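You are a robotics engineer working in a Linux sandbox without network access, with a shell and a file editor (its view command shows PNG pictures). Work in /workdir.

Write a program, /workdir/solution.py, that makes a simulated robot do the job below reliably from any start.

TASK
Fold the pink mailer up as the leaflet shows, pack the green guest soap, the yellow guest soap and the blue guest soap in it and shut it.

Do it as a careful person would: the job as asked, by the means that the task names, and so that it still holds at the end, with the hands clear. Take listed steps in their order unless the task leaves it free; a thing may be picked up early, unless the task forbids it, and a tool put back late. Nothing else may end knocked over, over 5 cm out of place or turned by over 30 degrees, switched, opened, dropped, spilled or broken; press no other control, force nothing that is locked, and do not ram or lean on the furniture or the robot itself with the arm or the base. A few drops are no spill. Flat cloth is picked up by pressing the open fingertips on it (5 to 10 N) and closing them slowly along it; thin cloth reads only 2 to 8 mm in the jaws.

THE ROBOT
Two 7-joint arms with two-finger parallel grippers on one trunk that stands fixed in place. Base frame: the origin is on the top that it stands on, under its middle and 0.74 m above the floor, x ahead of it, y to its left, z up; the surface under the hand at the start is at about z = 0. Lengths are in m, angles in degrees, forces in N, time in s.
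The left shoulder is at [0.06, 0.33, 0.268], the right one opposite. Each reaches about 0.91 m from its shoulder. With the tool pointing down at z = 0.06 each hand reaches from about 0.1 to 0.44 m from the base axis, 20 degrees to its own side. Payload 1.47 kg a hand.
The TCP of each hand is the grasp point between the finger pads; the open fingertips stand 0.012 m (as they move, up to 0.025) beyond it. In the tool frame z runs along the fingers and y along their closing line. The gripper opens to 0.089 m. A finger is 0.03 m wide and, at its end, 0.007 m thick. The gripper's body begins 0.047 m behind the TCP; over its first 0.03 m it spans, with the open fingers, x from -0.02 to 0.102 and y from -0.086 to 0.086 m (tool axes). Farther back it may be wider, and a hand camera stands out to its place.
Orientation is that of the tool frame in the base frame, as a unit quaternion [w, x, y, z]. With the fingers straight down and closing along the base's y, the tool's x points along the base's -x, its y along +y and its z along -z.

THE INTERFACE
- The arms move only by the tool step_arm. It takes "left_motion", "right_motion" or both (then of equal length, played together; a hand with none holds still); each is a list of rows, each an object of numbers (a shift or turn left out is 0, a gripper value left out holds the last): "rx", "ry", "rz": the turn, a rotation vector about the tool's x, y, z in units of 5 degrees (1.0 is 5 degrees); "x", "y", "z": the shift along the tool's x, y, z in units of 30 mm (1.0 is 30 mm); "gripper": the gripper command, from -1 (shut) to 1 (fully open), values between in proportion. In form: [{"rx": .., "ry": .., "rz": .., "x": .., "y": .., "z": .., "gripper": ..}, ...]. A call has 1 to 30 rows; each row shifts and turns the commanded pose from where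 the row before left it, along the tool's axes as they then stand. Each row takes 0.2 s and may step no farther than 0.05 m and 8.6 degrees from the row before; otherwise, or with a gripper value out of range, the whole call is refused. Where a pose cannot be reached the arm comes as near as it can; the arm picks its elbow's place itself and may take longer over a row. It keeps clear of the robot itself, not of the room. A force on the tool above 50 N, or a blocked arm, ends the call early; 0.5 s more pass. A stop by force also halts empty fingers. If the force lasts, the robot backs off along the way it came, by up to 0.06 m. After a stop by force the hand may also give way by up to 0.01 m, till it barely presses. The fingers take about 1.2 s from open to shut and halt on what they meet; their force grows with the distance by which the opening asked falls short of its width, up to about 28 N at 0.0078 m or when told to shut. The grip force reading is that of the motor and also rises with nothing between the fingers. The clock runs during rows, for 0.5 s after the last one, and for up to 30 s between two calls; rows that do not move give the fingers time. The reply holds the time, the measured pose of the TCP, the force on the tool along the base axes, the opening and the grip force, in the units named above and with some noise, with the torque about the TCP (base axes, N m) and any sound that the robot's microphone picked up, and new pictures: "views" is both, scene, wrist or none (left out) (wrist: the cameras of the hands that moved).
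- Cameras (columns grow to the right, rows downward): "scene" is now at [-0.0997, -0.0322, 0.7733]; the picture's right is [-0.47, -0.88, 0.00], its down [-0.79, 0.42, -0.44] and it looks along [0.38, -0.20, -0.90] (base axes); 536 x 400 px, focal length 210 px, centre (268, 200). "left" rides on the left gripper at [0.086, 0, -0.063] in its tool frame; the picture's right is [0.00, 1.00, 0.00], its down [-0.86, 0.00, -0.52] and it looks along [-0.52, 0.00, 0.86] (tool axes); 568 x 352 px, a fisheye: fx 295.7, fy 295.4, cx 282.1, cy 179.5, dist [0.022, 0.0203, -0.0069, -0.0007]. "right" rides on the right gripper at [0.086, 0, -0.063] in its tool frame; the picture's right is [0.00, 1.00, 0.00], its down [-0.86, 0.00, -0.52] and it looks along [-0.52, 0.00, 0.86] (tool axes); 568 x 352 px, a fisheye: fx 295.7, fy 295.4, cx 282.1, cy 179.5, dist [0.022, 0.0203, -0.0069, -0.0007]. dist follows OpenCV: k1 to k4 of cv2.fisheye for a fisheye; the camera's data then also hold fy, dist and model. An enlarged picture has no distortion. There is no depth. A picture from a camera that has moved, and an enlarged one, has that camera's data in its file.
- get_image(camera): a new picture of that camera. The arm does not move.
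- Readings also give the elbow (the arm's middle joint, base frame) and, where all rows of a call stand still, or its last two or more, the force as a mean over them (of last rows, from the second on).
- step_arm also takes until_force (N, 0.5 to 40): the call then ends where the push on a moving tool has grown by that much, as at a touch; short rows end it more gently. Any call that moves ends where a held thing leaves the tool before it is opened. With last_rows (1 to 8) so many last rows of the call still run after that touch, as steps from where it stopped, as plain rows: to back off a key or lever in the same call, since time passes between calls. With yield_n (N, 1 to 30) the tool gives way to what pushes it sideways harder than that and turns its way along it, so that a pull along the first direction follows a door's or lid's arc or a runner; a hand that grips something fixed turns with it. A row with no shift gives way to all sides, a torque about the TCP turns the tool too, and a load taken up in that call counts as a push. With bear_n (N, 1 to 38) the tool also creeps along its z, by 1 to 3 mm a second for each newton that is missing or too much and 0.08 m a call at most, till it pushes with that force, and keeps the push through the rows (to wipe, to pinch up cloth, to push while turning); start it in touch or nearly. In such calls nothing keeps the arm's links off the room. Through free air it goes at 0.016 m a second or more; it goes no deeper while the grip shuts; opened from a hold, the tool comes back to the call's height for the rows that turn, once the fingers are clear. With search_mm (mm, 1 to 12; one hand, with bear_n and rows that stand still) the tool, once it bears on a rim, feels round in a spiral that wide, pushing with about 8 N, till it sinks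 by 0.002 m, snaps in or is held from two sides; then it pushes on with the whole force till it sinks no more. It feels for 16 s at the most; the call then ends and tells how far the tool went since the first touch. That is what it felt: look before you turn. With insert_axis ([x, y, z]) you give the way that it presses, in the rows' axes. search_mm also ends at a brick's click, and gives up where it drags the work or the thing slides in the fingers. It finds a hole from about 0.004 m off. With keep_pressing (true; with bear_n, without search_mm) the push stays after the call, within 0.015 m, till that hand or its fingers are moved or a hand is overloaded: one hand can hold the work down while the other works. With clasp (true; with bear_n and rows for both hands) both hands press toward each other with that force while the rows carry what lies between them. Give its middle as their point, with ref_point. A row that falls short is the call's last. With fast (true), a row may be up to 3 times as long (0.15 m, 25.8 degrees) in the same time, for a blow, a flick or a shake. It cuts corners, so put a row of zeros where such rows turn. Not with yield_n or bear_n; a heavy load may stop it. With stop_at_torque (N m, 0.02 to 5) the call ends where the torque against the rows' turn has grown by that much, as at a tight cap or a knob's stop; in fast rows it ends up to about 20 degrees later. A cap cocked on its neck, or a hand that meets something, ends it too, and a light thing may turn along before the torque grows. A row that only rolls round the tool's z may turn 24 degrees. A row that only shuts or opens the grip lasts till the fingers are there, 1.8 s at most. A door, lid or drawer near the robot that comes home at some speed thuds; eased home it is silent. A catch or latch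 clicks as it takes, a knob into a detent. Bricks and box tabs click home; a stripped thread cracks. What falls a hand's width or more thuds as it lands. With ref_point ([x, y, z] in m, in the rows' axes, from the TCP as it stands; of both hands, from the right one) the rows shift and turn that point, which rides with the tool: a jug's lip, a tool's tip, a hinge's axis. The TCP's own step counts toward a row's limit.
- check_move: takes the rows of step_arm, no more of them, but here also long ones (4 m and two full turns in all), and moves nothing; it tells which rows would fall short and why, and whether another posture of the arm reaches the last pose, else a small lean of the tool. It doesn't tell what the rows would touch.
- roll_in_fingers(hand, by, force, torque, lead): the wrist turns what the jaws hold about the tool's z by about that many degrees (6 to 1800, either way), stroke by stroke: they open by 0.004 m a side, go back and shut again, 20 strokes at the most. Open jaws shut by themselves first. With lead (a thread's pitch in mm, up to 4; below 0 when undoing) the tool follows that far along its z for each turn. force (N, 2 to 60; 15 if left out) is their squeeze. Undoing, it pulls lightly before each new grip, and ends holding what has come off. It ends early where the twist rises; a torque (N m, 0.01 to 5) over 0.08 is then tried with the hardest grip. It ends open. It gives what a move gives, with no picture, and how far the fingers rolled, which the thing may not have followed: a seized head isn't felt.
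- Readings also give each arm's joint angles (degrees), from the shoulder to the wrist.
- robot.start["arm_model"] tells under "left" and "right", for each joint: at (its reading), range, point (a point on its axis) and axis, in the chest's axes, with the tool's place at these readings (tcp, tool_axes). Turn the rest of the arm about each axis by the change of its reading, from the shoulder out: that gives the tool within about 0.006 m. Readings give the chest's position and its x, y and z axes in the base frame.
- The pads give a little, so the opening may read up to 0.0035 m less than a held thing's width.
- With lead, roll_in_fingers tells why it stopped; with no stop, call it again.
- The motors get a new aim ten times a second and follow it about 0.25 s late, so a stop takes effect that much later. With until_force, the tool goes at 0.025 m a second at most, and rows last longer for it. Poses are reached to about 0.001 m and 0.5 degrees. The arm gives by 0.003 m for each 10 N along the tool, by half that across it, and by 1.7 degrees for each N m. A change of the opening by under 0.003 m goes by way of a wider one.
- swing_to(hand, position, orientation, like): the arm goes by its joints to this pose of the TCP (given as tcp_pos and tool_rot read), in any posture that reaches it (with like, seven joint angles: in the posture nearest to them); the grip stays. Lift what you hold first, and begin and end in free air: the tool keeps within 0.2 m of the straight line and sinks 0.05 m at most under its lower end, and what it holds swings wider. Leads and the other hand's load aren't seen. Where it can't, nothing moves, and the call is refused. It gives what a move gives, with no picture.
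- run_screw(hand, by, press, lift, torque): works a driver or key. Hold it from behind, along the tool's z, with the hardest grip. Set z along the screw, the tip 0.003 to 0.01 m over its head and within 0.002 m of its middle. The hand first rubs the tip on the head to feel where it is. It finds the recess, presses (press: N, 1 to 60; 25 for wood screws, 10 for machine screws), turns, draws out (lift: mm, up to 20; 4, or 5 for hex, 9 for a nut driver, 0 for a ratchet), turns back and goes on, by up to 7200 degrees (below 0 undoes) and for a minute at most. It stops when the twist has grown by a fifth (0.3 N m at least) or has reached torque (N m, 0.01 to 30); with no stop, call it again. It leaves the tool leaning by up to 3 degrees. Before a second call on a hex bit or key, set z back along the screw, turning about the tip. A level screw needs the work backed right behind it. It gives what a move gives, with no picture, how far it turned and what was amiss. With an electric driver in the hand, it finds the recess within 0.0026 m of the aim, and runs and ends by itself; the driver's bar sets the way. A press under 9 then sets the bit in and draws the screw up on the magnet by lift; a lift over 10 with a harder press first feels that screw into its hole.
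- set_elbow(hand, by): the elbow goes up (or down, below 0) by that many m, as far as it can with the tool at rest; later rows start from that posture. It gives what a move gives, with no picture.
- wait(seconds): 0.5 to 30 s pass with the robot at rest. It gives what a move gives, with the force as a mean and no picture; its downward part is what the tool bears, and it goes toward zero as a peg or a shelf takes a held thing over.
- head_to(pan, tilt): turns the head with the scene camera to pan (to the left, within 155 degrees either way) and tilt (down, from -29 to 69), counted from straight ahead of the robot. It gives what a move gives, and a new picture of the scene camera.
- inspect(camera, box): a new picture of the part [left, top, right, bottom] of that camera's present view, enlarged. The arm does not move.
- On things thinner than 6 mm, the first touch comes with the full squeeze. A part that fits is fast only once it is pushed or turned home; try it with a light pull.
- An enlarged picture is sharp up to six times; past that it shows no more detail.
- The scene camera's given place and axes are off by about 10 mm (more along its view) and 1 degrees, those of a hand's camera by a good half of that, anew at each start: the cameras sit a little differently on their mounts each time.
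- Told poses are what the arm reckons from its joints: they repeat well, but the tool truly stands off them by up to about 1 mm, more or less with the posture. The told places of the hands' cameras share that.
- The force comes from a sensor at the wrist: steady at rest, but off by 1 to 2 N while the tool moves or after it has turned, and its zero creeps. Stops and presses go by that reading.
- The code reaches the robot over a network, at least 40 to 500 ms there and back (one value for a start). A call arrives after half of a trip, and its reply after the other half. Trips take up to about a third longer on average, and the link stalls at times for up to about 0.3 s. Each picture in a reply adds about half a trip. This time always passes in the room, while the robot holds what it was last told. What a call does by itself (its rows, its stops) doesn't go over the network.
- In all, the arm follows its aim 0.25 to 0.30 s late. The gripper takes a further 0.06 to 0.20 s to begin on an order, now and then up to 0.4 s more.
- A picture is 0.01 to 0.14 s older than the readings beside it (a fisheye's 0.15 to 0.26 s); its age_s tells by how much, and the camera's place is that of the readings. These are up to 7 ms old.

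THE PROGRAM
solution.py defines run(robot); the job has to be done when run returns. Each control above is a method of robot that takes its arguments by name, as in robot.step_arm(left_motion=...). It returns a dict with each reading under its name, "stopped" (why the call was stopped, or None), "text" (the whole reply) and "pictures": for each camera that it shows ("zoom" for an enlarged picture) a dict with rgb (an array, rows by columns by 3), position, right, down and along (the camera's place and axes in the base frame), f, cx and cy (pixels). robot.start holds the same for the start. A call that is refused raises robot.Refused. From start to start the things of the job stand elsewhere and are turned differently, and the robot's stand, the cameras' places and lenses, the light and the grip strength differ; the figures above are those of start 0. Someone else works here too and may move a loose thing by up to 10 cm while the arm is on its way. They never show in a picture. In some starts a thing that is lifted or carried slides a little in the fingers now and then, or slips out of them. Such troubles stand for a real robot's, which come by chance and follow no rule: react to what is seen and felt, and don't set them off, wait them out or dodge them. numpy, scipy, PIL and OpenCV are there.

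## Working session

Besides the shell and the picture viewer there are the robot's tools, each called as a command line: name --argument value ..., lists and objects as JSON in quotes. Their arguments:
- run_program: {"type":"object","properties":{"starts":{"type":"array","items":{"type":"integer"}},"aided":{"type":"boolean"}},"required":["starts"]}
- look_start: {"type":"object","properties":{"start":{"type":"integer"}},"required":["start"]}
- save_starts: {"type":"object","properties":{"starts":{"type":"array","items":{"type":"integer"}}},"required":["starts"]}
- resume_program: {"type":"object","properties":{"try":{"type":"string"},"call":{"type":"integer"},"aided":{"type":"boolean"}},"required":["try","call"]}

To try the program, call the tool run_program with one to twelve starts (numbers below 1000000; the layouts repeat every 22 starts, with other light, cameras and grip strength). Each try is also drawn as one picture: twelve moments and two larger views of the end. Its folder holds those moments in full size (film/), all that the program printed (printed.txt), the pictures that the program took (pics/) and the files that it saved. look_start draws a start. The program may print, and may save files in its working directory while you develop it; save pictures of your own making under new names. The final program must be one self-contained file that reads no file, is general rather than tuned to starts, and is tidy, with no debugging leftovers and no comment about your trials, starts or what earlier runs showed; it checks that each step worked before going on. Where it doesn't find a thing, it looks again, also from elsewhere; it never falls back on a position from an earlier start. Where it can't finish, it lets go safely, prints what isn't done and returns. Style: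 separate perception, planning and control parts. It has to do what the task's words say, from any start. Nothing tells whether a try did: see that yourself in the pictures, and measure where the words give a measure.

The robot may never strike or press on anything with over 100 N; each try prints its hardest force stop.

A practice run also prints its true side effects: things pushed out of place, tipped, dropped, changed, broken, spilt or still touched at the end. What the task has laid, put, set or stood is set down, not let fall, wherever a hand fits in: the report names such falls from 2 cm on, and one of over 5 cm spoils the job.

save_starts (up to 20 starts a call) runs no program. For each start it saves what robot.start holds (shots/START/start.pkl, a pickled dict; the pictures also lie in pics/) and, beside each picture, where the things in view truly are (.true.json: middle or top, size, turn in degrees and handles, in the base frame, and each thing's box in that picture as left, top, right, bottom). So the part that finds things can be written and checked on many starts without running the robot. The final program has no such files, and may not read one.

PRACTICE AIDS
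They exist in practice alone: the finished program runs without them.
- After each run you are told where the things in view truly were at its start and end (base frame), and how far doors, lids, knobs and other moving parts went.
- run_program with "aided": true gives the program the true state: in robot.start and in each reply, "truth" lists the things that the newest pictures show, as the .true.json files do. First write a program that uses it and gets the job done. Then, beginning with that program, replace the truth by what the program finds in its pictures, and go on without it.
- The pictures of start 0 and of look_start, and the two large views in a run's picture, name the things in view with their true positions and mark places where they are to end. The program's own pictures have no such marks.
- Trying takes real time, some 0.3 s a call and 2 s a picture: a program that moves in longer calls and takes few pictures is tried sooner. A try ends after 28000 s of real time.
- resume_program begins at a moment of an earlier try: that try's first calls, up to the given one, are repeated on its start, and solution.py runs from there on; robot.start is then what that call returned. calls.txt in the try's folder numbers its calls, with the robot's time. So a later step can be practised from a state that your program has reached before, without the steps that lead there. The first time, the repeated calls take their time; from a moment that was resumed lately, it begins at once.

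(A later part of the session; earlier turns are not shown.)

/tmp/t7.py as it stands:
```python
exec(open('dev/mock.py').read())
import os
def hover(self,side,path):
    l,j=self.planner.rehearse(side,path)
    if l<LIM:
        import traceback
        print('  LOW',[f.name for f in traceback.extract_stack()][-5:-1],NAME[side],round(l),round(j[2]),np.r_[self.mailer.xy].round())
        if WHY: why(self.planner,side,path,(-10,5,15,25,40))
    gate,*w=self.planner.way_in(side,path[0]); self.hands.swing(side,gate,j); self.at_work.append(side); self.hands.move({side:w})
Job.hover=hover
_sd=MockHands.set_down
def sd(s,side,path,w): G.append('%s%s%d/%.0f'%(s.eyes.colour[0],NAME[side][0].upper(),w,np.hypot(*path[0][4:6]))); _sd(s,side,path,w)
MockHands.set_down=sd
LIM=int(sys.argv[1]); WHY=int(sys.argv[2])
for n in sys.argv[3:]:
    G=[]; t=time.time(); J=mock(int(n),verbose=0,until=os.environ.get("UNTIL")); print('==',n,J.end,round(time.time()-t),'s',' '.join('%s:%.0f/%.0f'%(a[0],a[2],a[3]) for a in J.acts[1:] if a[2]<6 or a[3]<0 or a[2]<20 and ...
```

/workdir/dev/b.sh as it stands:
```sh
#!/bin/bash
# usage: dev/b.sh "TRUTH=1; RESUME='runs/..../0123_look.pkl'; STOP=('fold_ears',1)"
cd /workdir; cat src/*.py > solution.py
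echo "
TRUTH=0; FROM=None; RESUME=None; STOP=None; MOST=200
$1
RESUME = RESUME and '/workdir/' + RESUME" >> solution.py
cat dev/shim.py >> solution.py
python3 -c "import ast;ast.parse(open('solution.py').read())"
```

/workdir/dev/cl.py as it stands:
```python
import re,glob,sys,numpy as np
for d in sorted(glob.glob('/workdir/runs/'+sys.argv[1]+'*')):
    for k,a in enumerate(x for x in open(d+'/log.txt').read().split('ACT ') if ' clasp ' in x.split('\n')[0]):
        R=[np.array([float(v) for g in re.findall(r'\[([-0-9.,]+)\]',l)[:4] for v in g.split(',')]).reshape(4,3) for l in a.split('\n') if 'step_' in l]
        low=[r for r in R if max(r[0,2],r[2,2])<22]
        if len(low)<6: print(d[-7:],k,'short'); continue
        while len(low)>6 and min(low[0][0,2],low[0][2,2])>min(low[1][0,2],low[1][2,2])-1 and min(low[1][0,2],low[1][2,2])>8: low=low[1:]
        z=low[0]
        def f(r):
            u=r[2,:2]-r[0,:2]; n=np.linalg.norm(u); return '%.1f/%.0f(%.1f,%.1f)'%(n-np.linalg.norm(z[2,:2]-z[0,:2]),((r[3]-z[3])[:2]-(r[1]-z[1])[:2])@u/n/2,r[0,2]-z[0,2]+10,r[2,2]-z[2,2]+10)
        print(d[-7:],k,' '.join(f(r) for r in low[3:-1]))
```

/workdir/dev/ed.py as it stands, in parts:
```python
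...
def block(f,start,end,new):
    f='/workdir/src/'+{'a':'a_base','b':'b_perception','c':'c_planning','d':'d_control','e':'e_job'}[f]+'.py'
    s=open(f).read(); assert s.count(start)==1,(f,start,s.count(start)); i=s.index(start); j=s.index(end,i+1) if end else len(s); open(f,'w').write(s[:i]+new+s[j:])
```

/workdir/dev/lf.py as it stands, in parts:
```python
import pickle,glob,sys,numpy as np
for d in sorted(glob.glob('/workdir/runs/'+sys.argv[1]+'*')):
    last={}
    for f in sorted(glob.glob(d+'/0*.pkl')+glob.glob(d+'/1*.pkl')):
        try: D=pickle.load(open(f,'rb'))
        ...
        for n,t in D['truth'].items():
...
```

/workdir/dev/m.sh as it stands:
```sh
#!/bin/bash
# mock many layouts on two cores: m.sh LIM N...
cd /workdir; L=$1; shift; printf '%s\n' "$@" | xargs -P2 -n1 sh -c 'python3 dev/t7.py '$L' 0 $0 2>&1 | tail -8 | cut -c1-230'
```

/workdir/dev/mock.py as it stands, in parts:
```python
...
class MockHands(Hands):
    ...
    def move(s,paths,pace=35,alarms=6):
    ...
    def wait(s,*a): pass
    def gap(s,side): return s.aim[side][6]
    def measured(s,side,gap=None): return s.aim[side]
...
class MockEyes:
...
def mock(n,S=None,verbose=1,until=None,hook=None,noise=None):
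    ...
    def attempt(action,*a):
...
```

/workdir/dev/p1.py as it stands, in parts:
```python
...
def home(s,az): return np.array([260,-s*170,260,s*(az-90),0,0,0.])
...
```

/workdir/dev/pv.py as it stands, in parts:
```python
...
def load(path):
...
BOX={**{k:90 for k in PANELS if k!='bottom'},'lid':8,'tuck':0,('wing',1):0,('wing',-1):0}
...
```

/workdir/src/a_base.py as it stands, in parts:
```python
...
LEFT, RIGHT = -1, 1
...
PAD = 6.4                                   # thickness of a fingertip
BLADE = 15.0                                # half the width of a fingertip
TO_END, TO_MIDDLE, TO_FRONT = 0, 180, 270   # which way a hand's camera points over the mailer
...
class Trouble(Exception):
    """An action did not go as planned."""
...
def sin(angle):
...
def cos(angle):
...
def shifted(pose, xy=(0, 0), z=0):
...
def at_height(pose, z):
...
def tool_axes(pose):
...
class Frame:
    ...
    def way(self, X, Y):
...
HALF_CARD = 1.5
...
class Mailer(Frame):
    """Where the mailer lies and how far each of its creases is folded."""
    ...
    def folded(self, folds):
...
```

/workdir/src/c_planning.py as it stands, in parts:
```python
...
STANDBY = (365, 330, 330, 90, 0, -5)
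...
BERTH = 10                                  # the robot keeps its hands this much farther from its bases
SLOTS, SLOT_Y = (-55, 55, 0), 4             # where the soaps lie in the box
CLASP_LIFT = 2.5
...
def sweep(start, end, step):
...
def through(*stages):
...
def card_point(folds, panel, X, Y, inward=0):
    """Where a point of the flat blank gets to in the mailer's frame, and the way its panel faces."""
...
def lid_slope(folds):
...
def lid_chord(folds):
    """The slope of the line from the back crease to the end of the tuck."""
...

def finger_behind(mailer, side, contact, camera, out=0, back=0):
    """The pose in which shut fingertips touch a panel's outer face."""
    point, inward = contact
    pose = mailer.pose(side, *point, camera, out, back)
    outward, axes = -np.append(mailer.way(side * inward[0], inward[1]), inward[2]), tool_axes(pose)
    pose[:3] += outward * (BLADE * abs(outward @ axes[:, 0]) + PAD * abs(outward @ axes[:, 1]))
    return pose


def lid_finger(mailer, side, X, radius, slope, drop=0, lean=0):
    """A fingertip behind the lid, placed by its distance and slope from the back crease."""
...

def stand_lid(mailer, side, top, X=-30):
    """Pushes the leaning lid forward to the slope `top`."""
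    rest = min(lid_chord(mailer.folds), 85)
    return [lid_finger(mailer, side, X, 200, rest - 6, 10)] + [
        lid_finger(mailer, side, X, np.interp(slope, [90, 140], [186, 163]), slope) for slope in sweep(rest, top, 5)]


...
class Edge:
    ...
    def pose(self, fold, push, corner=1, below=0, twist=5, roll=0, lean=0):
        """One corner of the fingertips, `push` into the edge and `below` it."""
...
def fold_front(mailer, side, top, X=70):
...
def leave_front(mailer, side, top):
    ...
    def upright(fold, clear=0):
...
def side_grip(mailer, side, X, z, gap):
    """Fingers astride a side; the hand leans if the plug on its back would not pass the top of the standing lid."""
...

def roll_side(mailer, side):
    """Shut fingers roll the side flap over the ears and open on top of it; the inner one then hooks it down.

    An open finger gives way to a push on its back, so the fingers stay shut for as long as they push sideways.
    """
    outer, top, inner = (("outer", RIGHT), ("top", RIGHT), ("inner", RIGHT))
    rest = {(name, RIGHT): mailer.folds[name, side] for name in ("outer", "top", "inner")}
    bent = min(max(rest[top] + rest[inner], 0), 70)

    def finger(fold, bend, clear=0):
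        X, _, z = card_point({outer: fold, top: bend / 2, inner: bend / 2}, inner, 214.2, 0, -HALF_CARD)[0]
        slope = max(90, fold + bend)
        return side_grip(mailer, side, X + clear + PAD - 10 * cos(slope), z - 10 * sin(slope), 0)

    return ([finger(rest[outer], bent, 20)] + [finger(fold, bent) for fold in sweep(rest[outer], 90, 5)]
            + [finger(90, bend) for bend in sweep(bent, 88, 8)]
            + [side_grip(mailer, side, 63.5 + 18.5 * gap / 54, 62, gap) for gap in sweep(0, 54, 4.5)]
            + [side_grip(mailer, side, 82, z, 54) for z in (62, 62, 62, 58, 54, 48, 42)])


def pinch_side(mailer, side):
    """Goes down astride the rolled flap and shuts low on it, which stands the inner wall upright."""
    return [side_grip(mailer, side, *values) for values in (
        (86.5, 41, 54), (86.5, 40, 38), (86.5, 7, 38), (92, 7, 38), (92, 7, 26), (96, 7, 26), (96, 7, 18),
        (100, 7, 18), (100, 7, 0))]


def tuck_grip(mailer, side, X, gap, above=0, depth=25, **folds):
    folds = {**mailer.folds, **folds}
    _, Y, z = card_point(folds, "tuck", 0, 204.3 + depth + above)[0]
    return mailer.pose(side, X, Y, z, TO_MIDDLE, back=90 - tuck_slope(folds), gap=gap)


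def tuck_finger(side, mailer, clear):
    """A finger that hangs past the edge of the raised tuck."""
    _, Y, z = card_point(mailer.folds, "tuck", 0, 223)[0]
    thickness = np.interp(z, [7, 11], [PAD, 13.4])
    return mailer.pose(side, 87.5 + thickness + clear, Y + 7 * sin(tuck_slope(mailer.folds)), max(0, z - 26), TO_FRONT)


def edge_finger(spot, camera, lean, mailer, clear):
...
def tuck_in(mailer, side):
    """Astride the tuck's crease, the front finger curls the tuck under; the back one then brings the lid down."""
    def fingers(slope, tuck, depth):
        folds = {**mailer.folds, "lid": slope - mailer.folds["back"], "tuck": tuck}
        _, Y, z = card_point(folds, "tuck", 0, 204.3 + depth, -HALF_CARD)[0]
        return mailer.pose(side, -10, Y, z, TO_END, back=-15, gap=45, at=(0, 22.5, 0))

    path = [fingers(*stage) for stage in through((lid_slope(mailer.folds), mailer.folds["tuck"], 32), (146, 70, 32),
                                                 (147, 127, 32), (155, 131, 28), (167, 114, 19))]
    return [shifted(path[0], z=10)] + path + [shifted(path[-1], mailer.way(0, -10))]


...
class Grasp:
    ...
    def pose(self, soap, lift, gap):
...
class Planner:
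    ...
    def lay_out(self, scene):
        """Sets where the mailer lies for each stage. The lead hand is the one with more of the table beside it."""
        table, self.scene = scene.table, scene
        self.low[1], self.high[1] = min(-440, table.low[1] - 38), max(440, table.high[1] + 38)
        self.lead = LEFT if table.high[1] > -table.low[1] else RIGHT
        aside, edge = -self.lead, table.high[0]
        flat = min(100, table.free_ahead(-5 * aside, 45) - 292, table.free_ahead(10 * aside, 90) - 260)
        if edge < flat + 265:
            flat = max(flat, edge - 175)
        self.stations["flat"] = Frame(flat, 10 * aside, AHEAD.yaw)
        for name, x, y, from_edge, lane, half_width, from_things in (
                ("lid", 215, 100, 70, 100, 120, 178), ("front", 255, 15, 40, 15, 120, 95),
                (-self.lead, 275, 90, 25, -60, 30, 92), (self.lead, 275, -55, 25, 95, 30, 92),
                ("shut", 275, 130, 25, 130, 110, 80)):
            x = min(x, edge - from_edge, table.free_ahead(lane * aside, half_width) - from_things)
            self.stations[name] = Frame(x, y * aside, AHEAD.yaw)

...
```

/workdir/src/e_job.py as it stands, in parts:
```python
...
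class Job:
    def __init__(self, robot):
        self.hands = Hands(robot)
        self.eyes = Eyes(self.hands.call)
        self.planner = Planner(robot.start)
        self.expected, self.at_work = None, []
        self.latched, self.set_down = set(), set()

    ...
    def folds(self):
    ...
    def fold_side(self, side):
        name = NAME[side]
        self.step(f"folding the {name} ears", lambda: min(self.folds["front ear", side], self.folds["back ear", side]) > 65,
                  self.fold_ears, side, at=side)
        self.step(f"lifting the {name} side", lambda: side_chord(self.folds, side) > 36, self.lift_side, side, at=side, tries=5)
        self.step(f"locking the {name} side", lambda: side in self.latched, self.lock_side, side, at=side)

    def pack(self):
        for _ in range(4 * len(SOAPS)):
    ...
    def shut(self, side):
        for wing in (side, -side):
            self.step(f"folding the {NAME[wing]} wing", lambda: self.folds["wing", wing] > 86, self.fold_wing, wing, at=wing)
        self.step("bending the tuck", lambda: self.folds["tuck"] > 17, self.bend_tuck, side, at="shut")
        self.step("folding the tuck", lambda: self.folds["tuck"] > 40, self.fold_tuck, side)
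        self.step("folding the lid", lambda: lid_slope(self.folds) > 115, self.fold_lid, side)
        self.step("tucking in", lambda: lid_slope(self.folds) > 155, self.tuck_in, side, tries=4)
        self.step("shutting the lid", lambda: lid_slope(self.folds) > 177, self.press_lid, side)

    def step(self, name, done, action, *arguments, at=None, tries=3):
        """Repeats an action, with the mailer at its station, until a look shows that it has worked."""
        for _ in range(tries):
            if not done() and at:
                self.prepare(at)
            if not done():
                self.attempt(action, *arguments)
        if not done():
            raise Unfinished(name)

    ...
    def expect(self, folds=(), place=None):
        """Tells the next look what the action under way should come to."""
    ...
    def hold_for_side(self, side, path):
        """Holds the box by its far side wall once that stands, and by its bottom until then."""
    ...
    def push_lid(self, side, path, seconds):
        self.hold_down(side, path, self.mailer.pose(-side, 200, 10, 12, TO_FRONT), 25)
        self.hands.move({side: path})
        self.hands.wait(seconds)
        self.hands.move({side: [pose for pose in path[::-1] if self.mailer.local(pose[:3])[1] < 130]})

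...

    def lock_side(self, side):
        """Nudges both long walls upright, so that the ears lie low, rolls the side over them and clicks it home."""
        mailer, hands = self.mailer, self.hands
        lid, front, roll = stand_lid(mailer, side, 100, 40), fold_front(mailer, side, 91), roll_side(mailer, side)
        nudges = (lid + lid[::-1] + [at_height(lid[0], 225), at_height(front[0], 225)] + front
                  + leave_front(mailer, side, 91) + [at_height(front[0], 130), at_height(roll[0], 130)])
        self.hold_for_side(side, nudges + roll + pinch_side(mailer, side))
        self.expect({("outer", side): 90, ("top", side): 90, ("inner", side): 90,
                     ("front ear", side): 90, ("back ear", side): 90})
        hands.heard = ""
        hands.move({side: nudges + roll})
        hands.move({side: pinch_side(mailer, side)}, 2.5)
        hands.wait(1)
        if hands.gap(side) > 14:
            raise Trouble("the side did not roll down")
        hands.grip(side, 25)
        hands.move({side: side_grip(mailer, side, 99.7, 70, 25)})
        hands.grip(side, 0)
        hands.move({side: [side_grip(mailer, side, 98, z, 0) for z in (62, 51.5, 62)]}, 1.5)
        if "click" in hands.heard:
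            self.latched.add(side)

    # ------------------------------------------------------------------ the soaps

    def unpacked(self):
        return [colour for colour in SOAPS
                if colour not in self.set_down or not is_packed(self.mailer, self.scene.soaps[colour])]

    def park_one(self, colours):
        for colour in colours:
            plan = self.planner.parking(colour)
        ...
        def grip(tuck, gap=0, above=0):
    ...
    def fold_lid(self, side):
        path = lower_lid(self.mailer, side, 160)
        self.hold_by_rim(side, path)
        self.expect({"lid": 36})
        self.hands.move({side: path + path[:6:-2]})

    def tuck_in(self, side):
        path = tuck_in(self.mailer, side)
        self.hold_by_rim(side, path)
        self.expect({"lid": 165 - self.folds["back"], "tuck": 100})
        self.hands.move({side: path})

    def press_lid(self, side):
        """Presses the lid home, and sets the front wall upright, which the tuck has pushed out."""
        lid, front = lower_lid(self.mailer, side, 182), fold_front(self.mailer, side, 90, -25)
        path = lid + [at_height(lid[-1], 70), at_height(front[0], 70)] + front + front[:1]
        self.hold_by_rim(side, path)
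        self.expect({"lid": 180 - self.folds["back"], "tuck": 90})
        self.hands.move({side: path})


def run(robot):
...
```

```bash
cd /workdir && python3 - <<'E'
import sys; sys.path.insert(0,'dev'); from ed import *
sub('c','''    return [lid_finger(mailer, side, X, 200, rest - 6, 10)] + [
        lid_finger(mailer, side, X, np.interp(slope, [90, 140], [186, 163]), slope) for slope in sweep(rest, top, 5)]
''','''    return [shifted(lid_finger(mailer, side, -30, 198.5, rest, 10), mailer.way(0, 9))] + [
        lid_finger(mailer, side, -30, np.interp(slope, [90, 140], [186, 163]), slope) for slope in sweep(rest, top, 5)]


def trim_lid(mailer, side, slope):
    """Pushes the standing lid to that slope, from behind or from the front."""
    rest = lid_chord(mailer.folds)
    sense = np.sign(slope - rest)
    return [mailer.pose(side, 40, 51.5 + 184 * cos(stage), 184 * sin(stage), TO_FRONT, at=(sense * (BLADE + HALF_CARD), 0, 0))
            for stage in (rest - 5 * sense, *sweep(rest, slope, 1), slope, slope, rest, rest - 3 * sense)]
''')
sub('c','def stand_lid(mailer, side, top, X=-30):','def stand_lid(mailer, side, top):')
sub('c','SLOTS, SLOT_Y =','UPRIGHT = 90.8                              # slope of the lid while a side is folded\nSLOTS, SLOT_Y =')
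sub('c','("lid", 215, 100, 70, 100, 120, 178)','("lid", 205, 100, 70, 100, 120, 188)')
sub('c','(-self.lead, 275, 90, 25, -60, 30, 92), (self.lead, 275, -55, 25, 95, 30, 92)','(-self.lead, 275, 90, 25, -75, 45, 104), (self.lead, 275, -55, 25, 110, 45, 104)')
block('c','def roll_side(mailer, side):','def tuck_grip(','''def roll_side(mailer, side):
    """Shut fingers roll the side flap over the ears and open on top of it.

    An open finger gives way to a push on its back, so the fingers stay shut for as long as they push sideways.
    """
    outer, top, inner = (("outer", RIGHT), ("top", RIGHT), ("inner", RIGHT))
    rest, bent = mailer.folds["outer", side], max(side_curl(mailer.folds, side), 0)

    def finger(fold, bend, clear=0):
        X, _, z = card_point({outer: fold, top: bend / 2, inner: bend / 2}, inner, 214.2, 0, -HALF_CARD)[0]
        slope = max(90, fold + bend)
        return side_grip(mailer, side, X + clear + PAD - 10 * cos(slope), max(2, z - 10 * sin(slope)), 0)

    return ([finger(rest, bent, 20)] + [finger(fold, bent) for fold in sweep(rest, 90, 5)]
            + [finger(90, bend) for bend in sweep(bent, 88, 8)]
            + [side_grip(mailer, side, 63.5 + 18.5 * gap / 54, 62, gap) for gap in sweep(0, 54, 4.5)])


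def roll_curled_side(mailer, side):
    """A flap that has sprung back curled is taken between the open fingers; the outer one stands it up."""
    def fingers(fold, gap=72, out=0, clear=0):
        return mailer.pose(side, 104.2 + 58 * cos(fold) + clear, -24, max(2, 58 * sin(fold) - 10), TO_FRONT, out,
                           gap=gap, at=(0, -gap / 2, 0))

    rest = min(mailer.folds["outer", side], 80)
    return ([fingers(rest, clear=9), *map(fingers, sweep(rest, 90, 5))]
            + [fingers(90, gap, 18) for gap in sweep(72, 54, 4.5)])


def hook_side(mailer, side):
    """The inner finger hooks the rolled flap's end down into the box."""
    return [side_grip(mailer, side, 82, z, 54) for z in (62, 62, 62, 58, 54, 48, 42)]


def pinch_side(mailer, side):
    """Goes down astride the rolled flap and shuts on it, which stands the inner wall upright."""
    return [side_grip(mailer, side, *values) for values in (
        (86.5, 41, 54), (86.5, 40, 38), (86.5, 12, 38), (92, 12, 38), (92, 12, 26), (96, 12, 26), (96, 12, 18),
        (100, 12, 18), (100, 12, 3))]


''')
sub('c','def finger_behind(','''def side_curl(folds, side):
    return folds["top", side] + folds["inner", side]


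def finger_behind(''')
block('e','    def lock_side(self, side):','    # ------------------------------------------------------------------ the soaps','''    def set_lid_upright(self, side):
        """The ears lie low only if the back wall stands upright, but the wing of a lid beyond that bars the side flap."""
        beyond = 0
        for _ in range(3):
            miss = UPRIGHT - lid_chord(self.folds)
            if abs(miss) > 1.3:
                beyond = beyond + miss if beyond * miss > 0 else math.copysign(2, miss)
                self.attempt(self.trim_lid, side, UPRIGHT + np.clip(beyond, -6, 9))

    def trim_lid(self, side, slope):
        path = trim_lid(self.mailer, side, slope)
        self.hold_for_side(side, path)
        self.expect({"back": self.folds["back"] + UPRIGHT - lid_chord(self.folds)})
        self.hands.move({side: path})

    def lock_side(self, side):
        """Nudges the front wall upright, rolls the side over the ears and clicks its tab home."""
        mailer, hands = self.mailer, self.hands
        front = fold_front(mailer, side, 91) + leave_front(mailer, side, 91)
        if side_curl(self.folds, side) > 45:
            roll = roll_curled_side(mailer, side) + hook_side(mailer, side)[-1:]
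        else:
            roll = roll_side(mailer, side) + hook_side(mailer, side)
        path = front + [at_height(front[-1], 130), at_height(roll[0], 130)] + roll
        self.hold_for_side(side, path + pinch_side(mailer, side))
        self.expect({("outer", side): 90, ("top", side): 90, ("inner", side): 90,
                     ("front ear", side): 90, ("back ear", side): 90})
        hands.heard = ""
        hands.move({side: path})
        hands.move({side: pinch_side(mailer, side)}, 2.5)
        hands.wait(1)
        if not 5 < hands.gap(side) < 14:
            raise Trouble("the side did not roll down")
        hands.move({side: [side_grip(mailer, side, 100, z, 3) for z in (-2, 3.5)]}, 1)
        hands.grip(side, 25)
        hands.move({side: side_grip(mailer, side, 99.7, 70, 25)})
        hands.grip(side, 0)
        hands.move({side: [side_grip(mailer, side, 98, z, 0) for z in (62, 51.5, 62)]}, 1.5)
        if "click" in hands.heard:
            self.latched.add(side)

''')
sub('e','''self.lift_side, side, at=side, tries=5)
        self.step(f"locking the {name} side", lambda: side in self.latched, self.lock_side, side, at=side)''','''self.lift_side, side,
                  at=side, first=self.set_lid_upright, tries=5)
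        self.step(f"locking the {name} side", lambda: side in self.latched, self.lock_side, side,
                  at=side, first=self.set_lid_upright, tries=4)''')
sub('e','''at=None, tries=3):''','''at=None, first=None, tries=3):''')
sub('e','''            if not done():
                self.attempt(action, *arguments)''','''            if not done() and first:
                first(*arguments)
            if not done():
                self.attempt(action, *arguments)''')
sub('e','''        self.hands.move({side: path})
        self.hands.wait(seconds)''','''        self.hands.move({side: path}, 10)
        self.hands.wait(seconds)''')
# shutting
sub('e','self.expect({"lid": 36})','self.expect({"back": 91, "lid": 33})')
sub('c','''    return [shifted(path[0], z=10)] + path + [shifted(path[-1], mailer.way(0, -10))]''','''    return [shifted(path[0], z=10)] + path + [shifted(path[-1], mailer.way(0, Y), z)
                                              for Y, z in through((0, 0), (-12, -4), (-14, -16))]''')
sub('e','self.expect({"lid": 165 - self.folds["back"], "tuck": 100})','self.expect({"back": 91, "lid": 87, "tuck": 91})')
sub('e','''        self.step("shutting the lid", lambda: lid_slope(self.folds) > 177, self.press_lid, side)''','''        self.step("shutting the lid", lambda: self.pressed and lid_slope(self.folds) > 177, self.press_lid, side)''')
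sub('e','''        self.expect({"lid": 180 - self.folds["back"], "tuck": 90})
        self.hands.move({side: path})
''','''        self.expect({"lid": 180 - self.folds["back"], "tuck": 90})
        self.hands.move({side: path})
        self.pressed = True
''')
sub('e','self.latched, self.set_down = set(), set()','self.latched, self.set_down, self.pressed = set(), set(), False')
E
cat > /tmp/t.py <<'E'
exec(open('/workdir/dev/mock.py').read())
M=Mailer(0,0,0,{**BOX,'back':85,('outer',1):30,('top',1):50,('inner',1):50})
for p in roll_curled_side(M,1)[::3]+roll_curled_side(M,1)[-1:]+hook_side(M,1)[-1:]:
    a=tool_axes(p); print(p.round(1),(p[:3]+a[:,1]*p[6]/2).round(1),(p[:3]-a[:,1]*p[6]/2).round(1))
for p in roll_curled_side(M.folded({('outer',-1):30}),-1)[-1:]:
    a=tool_axes(p); print(p.round(1),(p[:3]+a[:,1]*p[6]/2).round(1),(p[:3]-a[:,1]*p[6]/2).round(1))
for s in (92.8,88): print(np.array(trim_lid(M.folded({'back':86}),1,s))[:,:3].round(1).tolist())
print(card_point(M.folded({'back':86}).folds,'tuck',0,235)[0])
M=Mailer(0,0,0,{**BOX,'back':91,'lid':33,'tuck':50})
for p in tuck_in(M,1)[-19::6]:
    a=tool_axes(p); print(p.round(1),(p[:3]+a[:,1]*p[6]/2).round(1),(p[:3]-a[:,1]*p[6]/2).round(1))
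print(stand_lid(Mailer(0,0,0,{'back':35,'lid':8}),1,134)[:2])
E
python3 /tmp/t.py; (python3 dev/t31.py 0 6 9 10 > /tmp/a1 2>&1 &) ; python3 dev/t31.py 8 18 20 21 > /tmp/a2; sleep 10; cat /tmp/a1 /tmp/a2
```

```text
[127.4 -24.   19.  270.    0.    0.   72. ] [ 91.4 -24.   19. ] [163.4 -24.   19. ]
[112.6 -24.   27.3 270.    0.    0.   72. ] [ 76.6 -24.   27.3] [148.6 -24.   27.3]
[101.5 -24.   37.5 270.    0.    0.   72. ] [ 65.5 -24.   37.5] [137.5 -24.   37.5]
[ 88.  -24.   44.5 270.    0.    0.   72. ] [ 52.  -24.   44.5] [124.  -24.   44.5]
[ 73.3 -24.   47.8 270.    0.    0.   72. ] [ 37.3 -24.   47.8] [109.3 -24.   47.8]
[ 72.1 -24.   58.4 270.   18.    0.   67.5] [ 40.  -24.   68.9] [104.2 -24.   48. ]
[ 78.5 -24.   56.3 270.   18.    0.   54. ] [ 52.8 -24.   64.7] [104.2 -24.   48. ]
[ 78.5 -24.   56.3 270.   18.    0.   54. ] [ 52.8 -24.   64.7] [104.2 -24.   48. ]
[ 82. -24.  42. 270.   0.   0.  54.] [ 55. -24.  42.] [109. -24.  42.]
[-78.5 -24.   56.3 -90.  -18.    0.   54. ] [-104.2  -24.    48. ] [-52.8 -24.   64.7]
[[40.0, 78.1, 183.7], [40.0, 62.0, 183.9], [40.0, 59.0, 183.8], [40.0, 59.0, 183.8], [40.0, 59.0, 183.8], [40.0, 62.0, 183.9], [40.0, 71.6, 184.0]]
[[40.0, 13.0, 182.7], [40.0, 29.0, 183.9], [40.0, 32.1, 184.0], [40.0, 35.2, 184.0], [40.0, 38.3, 184.0], [40.0, 41.4, 183.9], [40.0, 41.4, 183.9], [40.0, 41.4, 183.9], [40.0, 29.0, 183.9], [40.0, 19.4, 183.3]]
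[  0.    46.09 184.55]
[-10.  -22.8  63.8   0.    0.  -15.   45. ] [-10.  -44.5  58. ] [-10.   -1.   69.7]
[-10.  -30.3  61.3   0.    0.  -15.   45. ] [-10.  -52.   55.5] [-10.   -8.5  67.2]
[-10.  -35.3  56.8   0.    0.  -15.   45. ] [-10. -57.  51.] [-10.  -13.5  62.7]
[-10.  -36.8  47.8   0.    0.  -15.   45. ] [-10.  -58.5  42. ] [-10.  -15.   53.7]
[array([-30.  , 226.61, 119.88, 270.  ,   0.  ,   0.  ,   0.  ]), array([-30.  , 208.16, 121.7 , 270.  ,   0.  ,   0.  ,   0.  ])]
0 stand_lid 6 ['r', [-30.0, 224.0, 122.0], 122]
lock side: the side did not roll down
lock side: the side did not roll down
lock side: the side did not roll down
lock side: the side did not roll down
0 locking the left side [0.506, -0.253, 0.133] -82.0
6 survey 0 ['r', 0, 222]
6 raise_lid 0 ['r', [30.0, 258.0, 18.0], 99]
lock side: the side did not roll down
lock side: the side did not roll down
lock side: the side did not roll down
lock side: the side did not roll down
6 locking the right side [0.476, 0.197, 0.133] -96.0
9 park_one 10 ['r', [357.0, 244.0, 79.0], 164]
9 raise_lid 4 ['r', [30.0, 258.0, 18.0], 99]
9 fold_ears 7 ['r', [137.0, 80.0, 22.0], 74]
lock side: the side did not roll down
lock side: the side did not roll down
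lock side: the side did not roll down
lock side: the side did not roll down
9 locking the right side [0.456, 0.052, 0.133] -100.0
10 raise_lid 9 ['l', [-0.0, 270.0, 0.0], 0]
10 stand_lid 11 ['r', [-30.0, 224.0, 122.0], 122]
lock side: the side did not roll down
lock side: the side did not roll down
lock side: the side did not roll down
lock side: the side did not roll down
10 locking the left side [0.491, -0.228, 0.133] -89.0
8 raise_lid 7 ['r', [30.0, 258.0, 18.0], 99]
lock side: the side did not roll down
lock side: the side did not roll down
lock side: the side did not roll down
lock side: the side did not roll down
8 locking the right side [0.491, -0.082, 0.133] -93.0
18 raise_lid -2 ['r', [30.0, 258.0, 18.0], 99]
lock side: the side did not roll down
lock side: the side did not roll down
lock side: the side did not roll down
lock side: the side did not roll down
18 locking the right side [0.493, 0.171, 0.133] -97.0
20 raise_lid 6 ['r', [30.0, 258.0, 18.0], 99]
lock side: the side did not roll down
lock side: the side did not roll down
lock side: the side did not roll down
lock side: the side did not roll down
20 locking the right side [0.494, 0.103, 0.133] -91.0
lock side: the side did not roll down
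lock side: the side did not roll down
lock side: the side did not roll down
lock side: the side did not roll down
21 locking the right side [0.468, 0.23, 0.133] -79.0
```

```bash
cd /workdir && python3 - <<'E'
import sys; sys.path.insert(0,'dev'); from ed import *
sub('c','through((0, 0), (-12, -4), (-14, -16))','through((0, 0), (-18, -2), (-19, -16))')
sub('c','45) - 292','45) - 298')
E
sed -i 's/def gap(s,side): return s.aim\[side\]\[6\]/def gap(s,side): return 10 if s.aim[side][6]==3 else s.aim[side][6]/' dev/mock.py
dev/m.sh -5 $(seq 0 21) 2>&1 | cut -c1-200
```

```text
== 0 done 15 s  clasps 2 gL45/22 yL45/0 bR45/15 gL45/15 yL45/15 slowest 2
== 1 done 19 s  clasps 2 gL45/0 yL45/30 bR45/15 bR45/15 gL45/15 yL45/15 slowest 2
== 2 done 16 s  clasps 2 gL45/0 yL45/15 bR45/15 gL45/15 yL45/15 slowest 2
== 4 done 14 s  clasps 2 bR70/22 gL45/15 yL45/15 bR45/15 slowest 2
== 5 done 31 s  clasps 5 bL45/15 gR45/15 yR45/15 bL45/15 slowest 9
== 6 done 21 s  clasps 2 gL45/15 bR45/0 gL45/15 yL45/15 bR45/15 slowest 2
== 3 done 105 s  clasps 5 gR45/30 yL45/0 yL45/15 bL45/15 bL45/15 gR45/15 slowest 69
== 8 done 17 s  clasps 2 gL45/0 yL70/15 bR45/15 gL45/15 yL45/15 bR45/15 slowest 1
== 9 done 22 s  clasps 2 bR45/0 gL45/15 yL45/15 bR45/15 slowest 2
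== 7 done 65 s  clasps 4 bR70/30 gR45/15 yR45/15 bR45/15 slowest 42
== 10 done 18 s  clasps 2 gL45/0 yL45/22 bR45/15 gL45/15 yL45/15 slowest 2
== 11 done 20 s  clasps 2 gL45/0 yL70/22 bR70/15 bR45/15 gL45/15 yL45/15 slowest 2
== 13 done 20 s  clasps 2 gL70/15 yL45/0 bR45/15 gL45/15 yL45/15 slowest 3
  LOW ['fold_ears', 'hold_for_side', 'hold_down', 'reach'] right -5 29 [275.  90.]
== 12 done 23 s stand_lid:82/-4 fold_ears:10/-6 clasps 3 bR70/0 gL45/15 yL45/15 bR45/15 slowest 3
== 14 done 20 s clasp:114/-1 clasps 4 bL45/22 gR45/15 yR45/15 bL45/15 slowest 5
== 15 done 20 s  clasps 3 gL45/0 yL45/22 bR45/15 gL45/15 yL45/15 slowest 3
== 16 done 17 s  clasps 2 gL45/0 yL45/22 bR45/15 bR45/15 gL45/15 yL45/15 slowest 3
== 17 done 20 s  clasps 2 gL45/0 yL45/15 bR45/0 bR45/15 gL45/15 yL45/15 slowest 2
== 18 done 17 s  clasps 2 bR45/0 gL45/15 yL45/15 bR45/15 slowest 1
== 19 done 13 s  clasps 4 gR45/15 yR45/15 bL45/15 slowest 1
== 20 done 14 s  clasps 2 bR45/0 gL45/15 yL45/15 bR45/15 slowest 1
== 21 done 23 s  clasps 2 gL45/15 bR45/0 gL45/15 yL45/15 bR45/15 slowest 8
```

```bash
cd /workdir
dev/b.sh "
_lock=Job.lock_side
def lock_side(self, side):
    k=int(self.hands.robot.start['left_tcp_pos'][0]*1e4)%4
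    if COUNT.get('lock_side')==k and self.scene.table.high[0]>420:
        def mv(paths,pace=35,alarms=6):
            if pace==2.5: del self.hands.move; raise Trouble('dev abort')
            return Hands.move(self.hands,paths,pace,alarms)
        self.hands.move=mv
    return _lock(self,side)
Job.lock_side=lock_side
"; python3 -c "
import pickle
for n in (6,10,11,13,15,17,18,20,21): print(n,int(pickle.load(open(f'shots/{n}/start.pkl','rb'))['left_tcp_pos'][0]*1e4)%4)"
```

```text
6 1
10 2
11 2
13 1
15 2
17 1
18 1
20 3
21 3
```

run_program --starts '[3,5,7,14,19,6,10,13,15,20,21,4]' --aided true

```text
start 3: the program ran to its end; ended at 2381 s after 1020 calls; force stops 0; side effects: none; picture: runs/097_start3/film.png
truly, at the start (base frame, m): pink mailer middle [0.146, 0.171, 0.002], turned 92.0 degrees; green guest soap middle [0.164, -0.28, 0.01], turned -13.0 degrees; pink mailer inside top [0.142, 0.171, 0.003], turned 92.0 degrees; yellow guest soap middle [0.148, -0.144, 0.01], turned 175.0 degrees; blue guest soap middle [0.097, 0.501, 0.01], turned -23.0 degrees; pink mailer left front ear middle [0.228, 0.052, 0.002], turned to -0.0 degrees (shut 90.0, open 0.0); pink mailer front wall middle [0.224, 0.174, 0.002], turned to 0.0 degrees (shut 90.0, open 0.0); pink mailer left outer wall middle [0.151, 0.041, 0.002], turned to -0.0 degrees (shut 90.0, open 0.0); pink mailer left wall top middle [0.153, 0.011, 0.002], turned to -0.0 degrees (shut 90.0, open 0.0); pink mailer left inner wall middle [0.154, -0.018, 0.002], turned to 0.0 degrees (shut 90.0, open 0.0); pink mailer right front ear middle [0.217, 0.296, 0.002], turned to -0.0 degrees (shut 90.0, open 0.0); pink mailer left back ear middle [0.074, 0.045, 0.002], turned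 to 0.0 degrees (shut 90.0, open 0.0); pink mailer right inner wall middle [0.138, 0.359, 0.002], turned to 0.0 degrees (shut 90.0, open 0.0); pink mailer back wall middle [0.068, 0.168, 0.002], turned to -0.0 degrees (shut 90.0, open 0.0)
truly, at the end (base frame, m): pink mailer middle [0.266, 0.149, 0.002], turned -90.0 degrees; pink mailer left wall top middle [0.266, 0.249, 0.055], turned to 84.6 degrees (shut 90.0, open 0.0); pink mailer lid middle [0.267, 0.149, 0.053], turned to 90.3 degrees (shut 90.0, open 0.0); pink mailer left lid wing middle [0.266, 0.24, 0.034], turned to 91.0 degrees (shut 90.0, open 0.0); pink mailer left inner wall middle [0.266, 0.245, 0.029], turned to 94.6 degrees (shut 90.0, open 0.0); pink mailer left outer wall middle [0.266, 0.252, 0.028], turned to 89.5 degrees (shut 90.0, open 0.0); pink mailer left front ear middle [0.235, 0.249, 0.028], turned to 89.4 degrees (shut 90.0, open 0.0); pink mailer back wall middle [0.317, 0.149, 0.028], turned to 91.4 degrees (shut 90.0, open 0.0); pink mailer tuck flap middle [0.217, 0.148, 0.028], turned to 89.1 degrees (shut 90.0, open 0.0); pink mailer front wall middle [0.213, 0.148, 0.028], turned to 86.7 degrees (shut 90.0, open 0.0); pink mailer right wall top middle [0.267, 0.048, 0.055], turned to 86.4 degrees (shut 90.0, open 0.0); pink mailer right lid wing middle [0.267, 0.058, 0.034], turned to 93.2 degrees (shut 90.0, open 0.0); pink mailer right inner wall middle [0.267, 0.052, 0.029], turned to 92.8 degrees (shut 90.0, open 0.0); pink mailer right outer wall middle [0.267, 0.045, 0.028], turned to 89.5 degrees (shut 90.0, open 0.0); pink mailer right front ear middle [0.236, 0.048, 0.028], turned to 89.8 degrees (shut 90.0, open 0.0)
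truly, parts that move: pink mailer left front ear turns from 90 (shut) to 0 (open) degrees: -0 at the start, -27.4 to 171.7 on the way, 89.4 at the end; pink mailer front wall turns from 90 (shut) to 0 (open) degrees: 0 at the start, -0.1 to 146 on the way, 86.7 at the end; pink mailer left outer wall turns from 90 (shut) to 0 (open) degrees: -0 at the start, -0 to 90.4 on the way, 89.5 at the end; pink mailer left wall top turns from 90 (shut) to 0 (open) degrees: -0 at the start, -0 to 90.5 on the way, 84.6 at the end; pink mailer left inner wall turns from 90 (shut) to 0 (open) degrees: 0 at the start, 0 to 108.9 on the way, 94.6 at the end; pink mailer right front ear turns from 90 (shut) to 0 (open) degrees: -0 at the start, -27.4 to 171.9 on the way, 89.8 at the end; pink mailer left back ear turns from 90 (shut) to 0 (open) degrees: 0 at the start, -20.5 to 168.7 on the way, 89.8 at the end; pink mailer right inner wall turns from 90 (shut) to 0 (open) degrees: 0 at the start, 0 to 107.9 on the way, 92.8 at the end
park one: a pose is out of reach
park one: a pose is out of reach
park one: a pose is out of reach
The mailer is folded, packed and shut.

start 5: the program ran to its end; ended at 2244 s after 1005 calls; force stops 0; side effects: none; picture: runs/097_start5/film.png
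truly, at the start (base frame, m): pink mailer middle [0.141, -0.133, 0.002], turned 71.0 degrees; green guest soap middle [0.072, -0.49, 0.01], turned -75.0 degrees; pink mailer inside top [0.137, -0.131, 0.003], turned 71.0 degrees; yellow guest soap middle [0.227, -0.483, 0.01], turned -163.0 degrees; blue guest soap middle [0.11, 0.125, 0.01], turned -66.0 degrees; pink mailer right front ear middle [0.252, -0.041, 0.002], turned to -0.0 degrees (shut 90.0, open 0.0); coffee soap bar middle [-0.128, -0.58, 0.029], turned 88.0 degrees; pink mailer front wall middle [0.215, -0.158, 0.002], turned to 0.0 degrees (shut 90.0, open 0.0); pink mailer right outer wall middle [0.182, -0.01, 0.002], turned to -0.0 degrees (shut 90.0, open 0.0); pink mailer right wall top middle [0.192, 0.019, 0.002], turned to -0.0 degrees (shut 90.0, open 0.0); pink mailer right inner wall middle [0.201, 0.046, 0.002], turned to -0.0 degrees (shut 90.0, open 0.0); pink mailer right back ear middle [0.107, 0.007, 0.002], turned to 0.0 degrees (shut 90.0, open 0.0); pink mailer left front ear middle [0.175, -0.273, 0.002], turned to -0.0 degrees (shut 90.0, open 0.0); pink mailer back wall middle [0.067, -0.108, 0.002], turned to -0.0 degrees (shut 90.0, open 0.0); pink mailer left outer wall middle [0.1, -0.256, 0.002], turned to -0.0 degrees (shut 90.0, open 0.0)
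truly, at the end (base frame, m): pink mailer middle [0.271, -0.147, 0.002], turned -90.0 degrees; pink mailer right wall top middle [0.271, -0.247, 0.055], turned to 85.1 degrees (shut 90.0, open 0.0); pink mailer lid middle [0.271, -0.147, 0.053], turned to 90.6 degrees (shut 90.0, open 0.0); pink mailer right lid wing middle [0.271, -0.238, 0.034], turned to 92.9 degrees (shut 90.0, open 0.0); pink mailer right inner wall middle [0.271, -0.244, 0.029], turned to 94.1 degrees (shut 90.0, open 0.0); pink mailer right outer wall middle [0.271, -0.251, 0.028], turned to 89.5 degrees (shut 90.0, open 0.0); pink mailer back wall middle [0.322, -0.147, 0.028], turned to 91.4 degrees (shut 90.0, open 0.0); pink mailer tuck flap middle [0.222, -0.147, 0.028], turned to 88.9 degrees (shut 90.0, open 0.0); pink mailer front wall middle [0.219, -0.147, 0.028], turned to 88.7 degrees (shut 90.0, open 0.0); pink mailer left wall top middle [0.271, -0.047, 0.055], turned to 86.4 degrees (shut 90.0, open 0.0); pink mailer left lid wing middle [0.272, -0.057, 0.034], turned to 96.4 degrees (shut 90.0, open 0.0); pink mailer left inner wall middle [0.271, -0.051, 0.029], turned to 92.8 degrees (shut 90.0, open 0.0); pink mailer left outer wall middle [0.271, -0.044, 0.028], turned to 89.5 degrees (shut 90.0, open 0.0); pink mailer left front ear middle [0.242, -0.047, 0.027], turned to 89.5 degrees (shut 90.0, open 0.0)
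truly, parts that move: pink mailer right front ear turns from 90 (shut) to 0 (open) degrees: -0 at the start, -27.4 to 171.7 on the way, 89.8 at the end; pink mailer front wall turns from 90 (shut) to 0 (open) degrees: 0 at the start, 0 to 146 on the way, 88.7 at the end; pink mailer right outer wall turns from 90 (shut) to 0 (open) degrees: -0 at the start, -0.7 to 90.8 on the way, 89.5 at the end; pink mailer right wall top turns from 90 (shut) to 0 (open) degrees: -0 at the start, -0 to 96 on the way, 85.1 at the end; pink mailer right inner wall turns from 90 (shut) to 0 (open) degrees: -0 at the start, -0 to 109 on the way, 94.1 at the end; pink mailer right back ear turns from 90 (shut) to 0 (open) degrees: 0 at the start, -22.5 to 168.8 on the way, 89.7 at the end; pink mailer left front ear turns from 90 (shut) to 0 (open) degrees: -0 at the start, -27.4 to 170 on the way, 89.5 at the end; pink mailer back wall turns from 90 (shut) to 0 (open) degrees: -0 at the start, -0.1 to 145.7 on the way, 91.4 at the end
The mailer is folded, packed and shut.

start 7: the program ran to its end; ended at 1150 s after 318 calls; force stops 0; side effects: none; picture: runs/097_start7/film.png
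truly, at the start (base frame, m): pink mailer middle [0.164, -0.118, 0.002], turned 110.0 degrees; green guest soap middle [0.057, -0.512, 0.01], turned 124.0 degrees; pink mailer inside top [0.16, -0.12, 0.003], turned 110.0 degrees; yellow guest soap middle [0.176, -0.514, 0.01], turned -63.0 degrees; blue guest soap middle [0.002, 0.12, 0.01], turned -82.0 degrees; pink mailer front wall middle [0.237, -0.092, 0.002], turned to 0.0 degrees (shut 90.0, open 0.0); pink mailer left front ear middle [0.277, -0.207, 0.002], turned to -0.0 degrees (shut 90.0, open 0.0); coffee soap bar middle [-0.078, -0.53, 0.029], turned 88.0 degrees; pink mailer right front ear middle [0.194, 0.023, 0.002], turned to -0.0 degrees (shut 90.0, open 0.0); pink mailer left outer wall middle [0.208, -0.241, 0.002], turned to -0.0 degrees (shut 90.0, open 0.0); pink mailer left wall top middle [0.218, -0.269, 0.002], turned to -0.0 degrees (shut 90.0, open 0.0); pink mailer left inner wall middle [0.228, -0.296, 0.002], turned to 0.0 degrees (shut 90.0, open 0.0); pink mailer right outer wall middle [0.12, 0.004, 0.002], turned to -0.0 degrees (shut 90.0, open 0.0); pink mailer right wall top middle [0.11, 0.032, 0.002], turned to 0.0 degrees (shut 90.0, open 0.0); pink mailer left back ear middle [0.133, -0.259, 0.002], turned to 0.0 degrees (shut 90.0, open 0.0); pink mailer back wall middle [0.09, -0.145, 0.002], turned to -0.0 degrees (shut 90.0, open 0.0)
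truly, at the end (base frame, m): pink mailer middle [0.164, -0.118, 0.002], turned 110.0 degrees; green guest soap middle [0.057, -0.512, 0.01], turned 124.0 degrees; pink mailer inside top [0.16, -0.12, 0.003], turned 110.0 degrees; yellow guest soap middle [0.176, -0.514, 0.01], turned -63.0 degrees; blue guest soap middle [0.002, 0.12, 0.01], turned -82.0 degrees; pink mailer left front ear middle [0.277, -0.207, 0.002], turned to -0.0 degrees (shut 90.0, open 0.0); pink mailer left wall top middle [0.218, -0.269, 0.002], turned to -0.0 degrees (shut 90.0, open 0.0); pink mailer left inner wall middle [0.228, -0.296, 0.002], turned to 0.0 degrees (shut 90.0, open 0.0); pink mailer left outer wall middle [0.208, -0.241, 0.002], turned to -0.0 degrees (shut 90.0, open 0.0); pink mailer front wall middle [0.237, -0.092, 0.002], turned to 0.0 degrees (shut 90.0, open 0.0); pink mailer left back ear middle [0.133, -0.259, 0.002], turned to 0.0 degrees (shut 90.0, open 0.0); pink mailer back wall middle [0.09, -0.145, 0.002], turned to -0.0 degrees (shut 90.0, open 0.0); pink mailer right front ear middle [0.194, 0.023, 0.002], turned to -0.0 degrees (shut 90.0, open 0.0); pink mailer left lid wing middle [0.056, -0.276, 0.002], turned to 0.0 degrees (shut 90.0, open 0.0); pink mailer right inner wall middle [0.1, 0.059, 0.002], turned to 0.0 degrees (shut 90.0, open 0.0)
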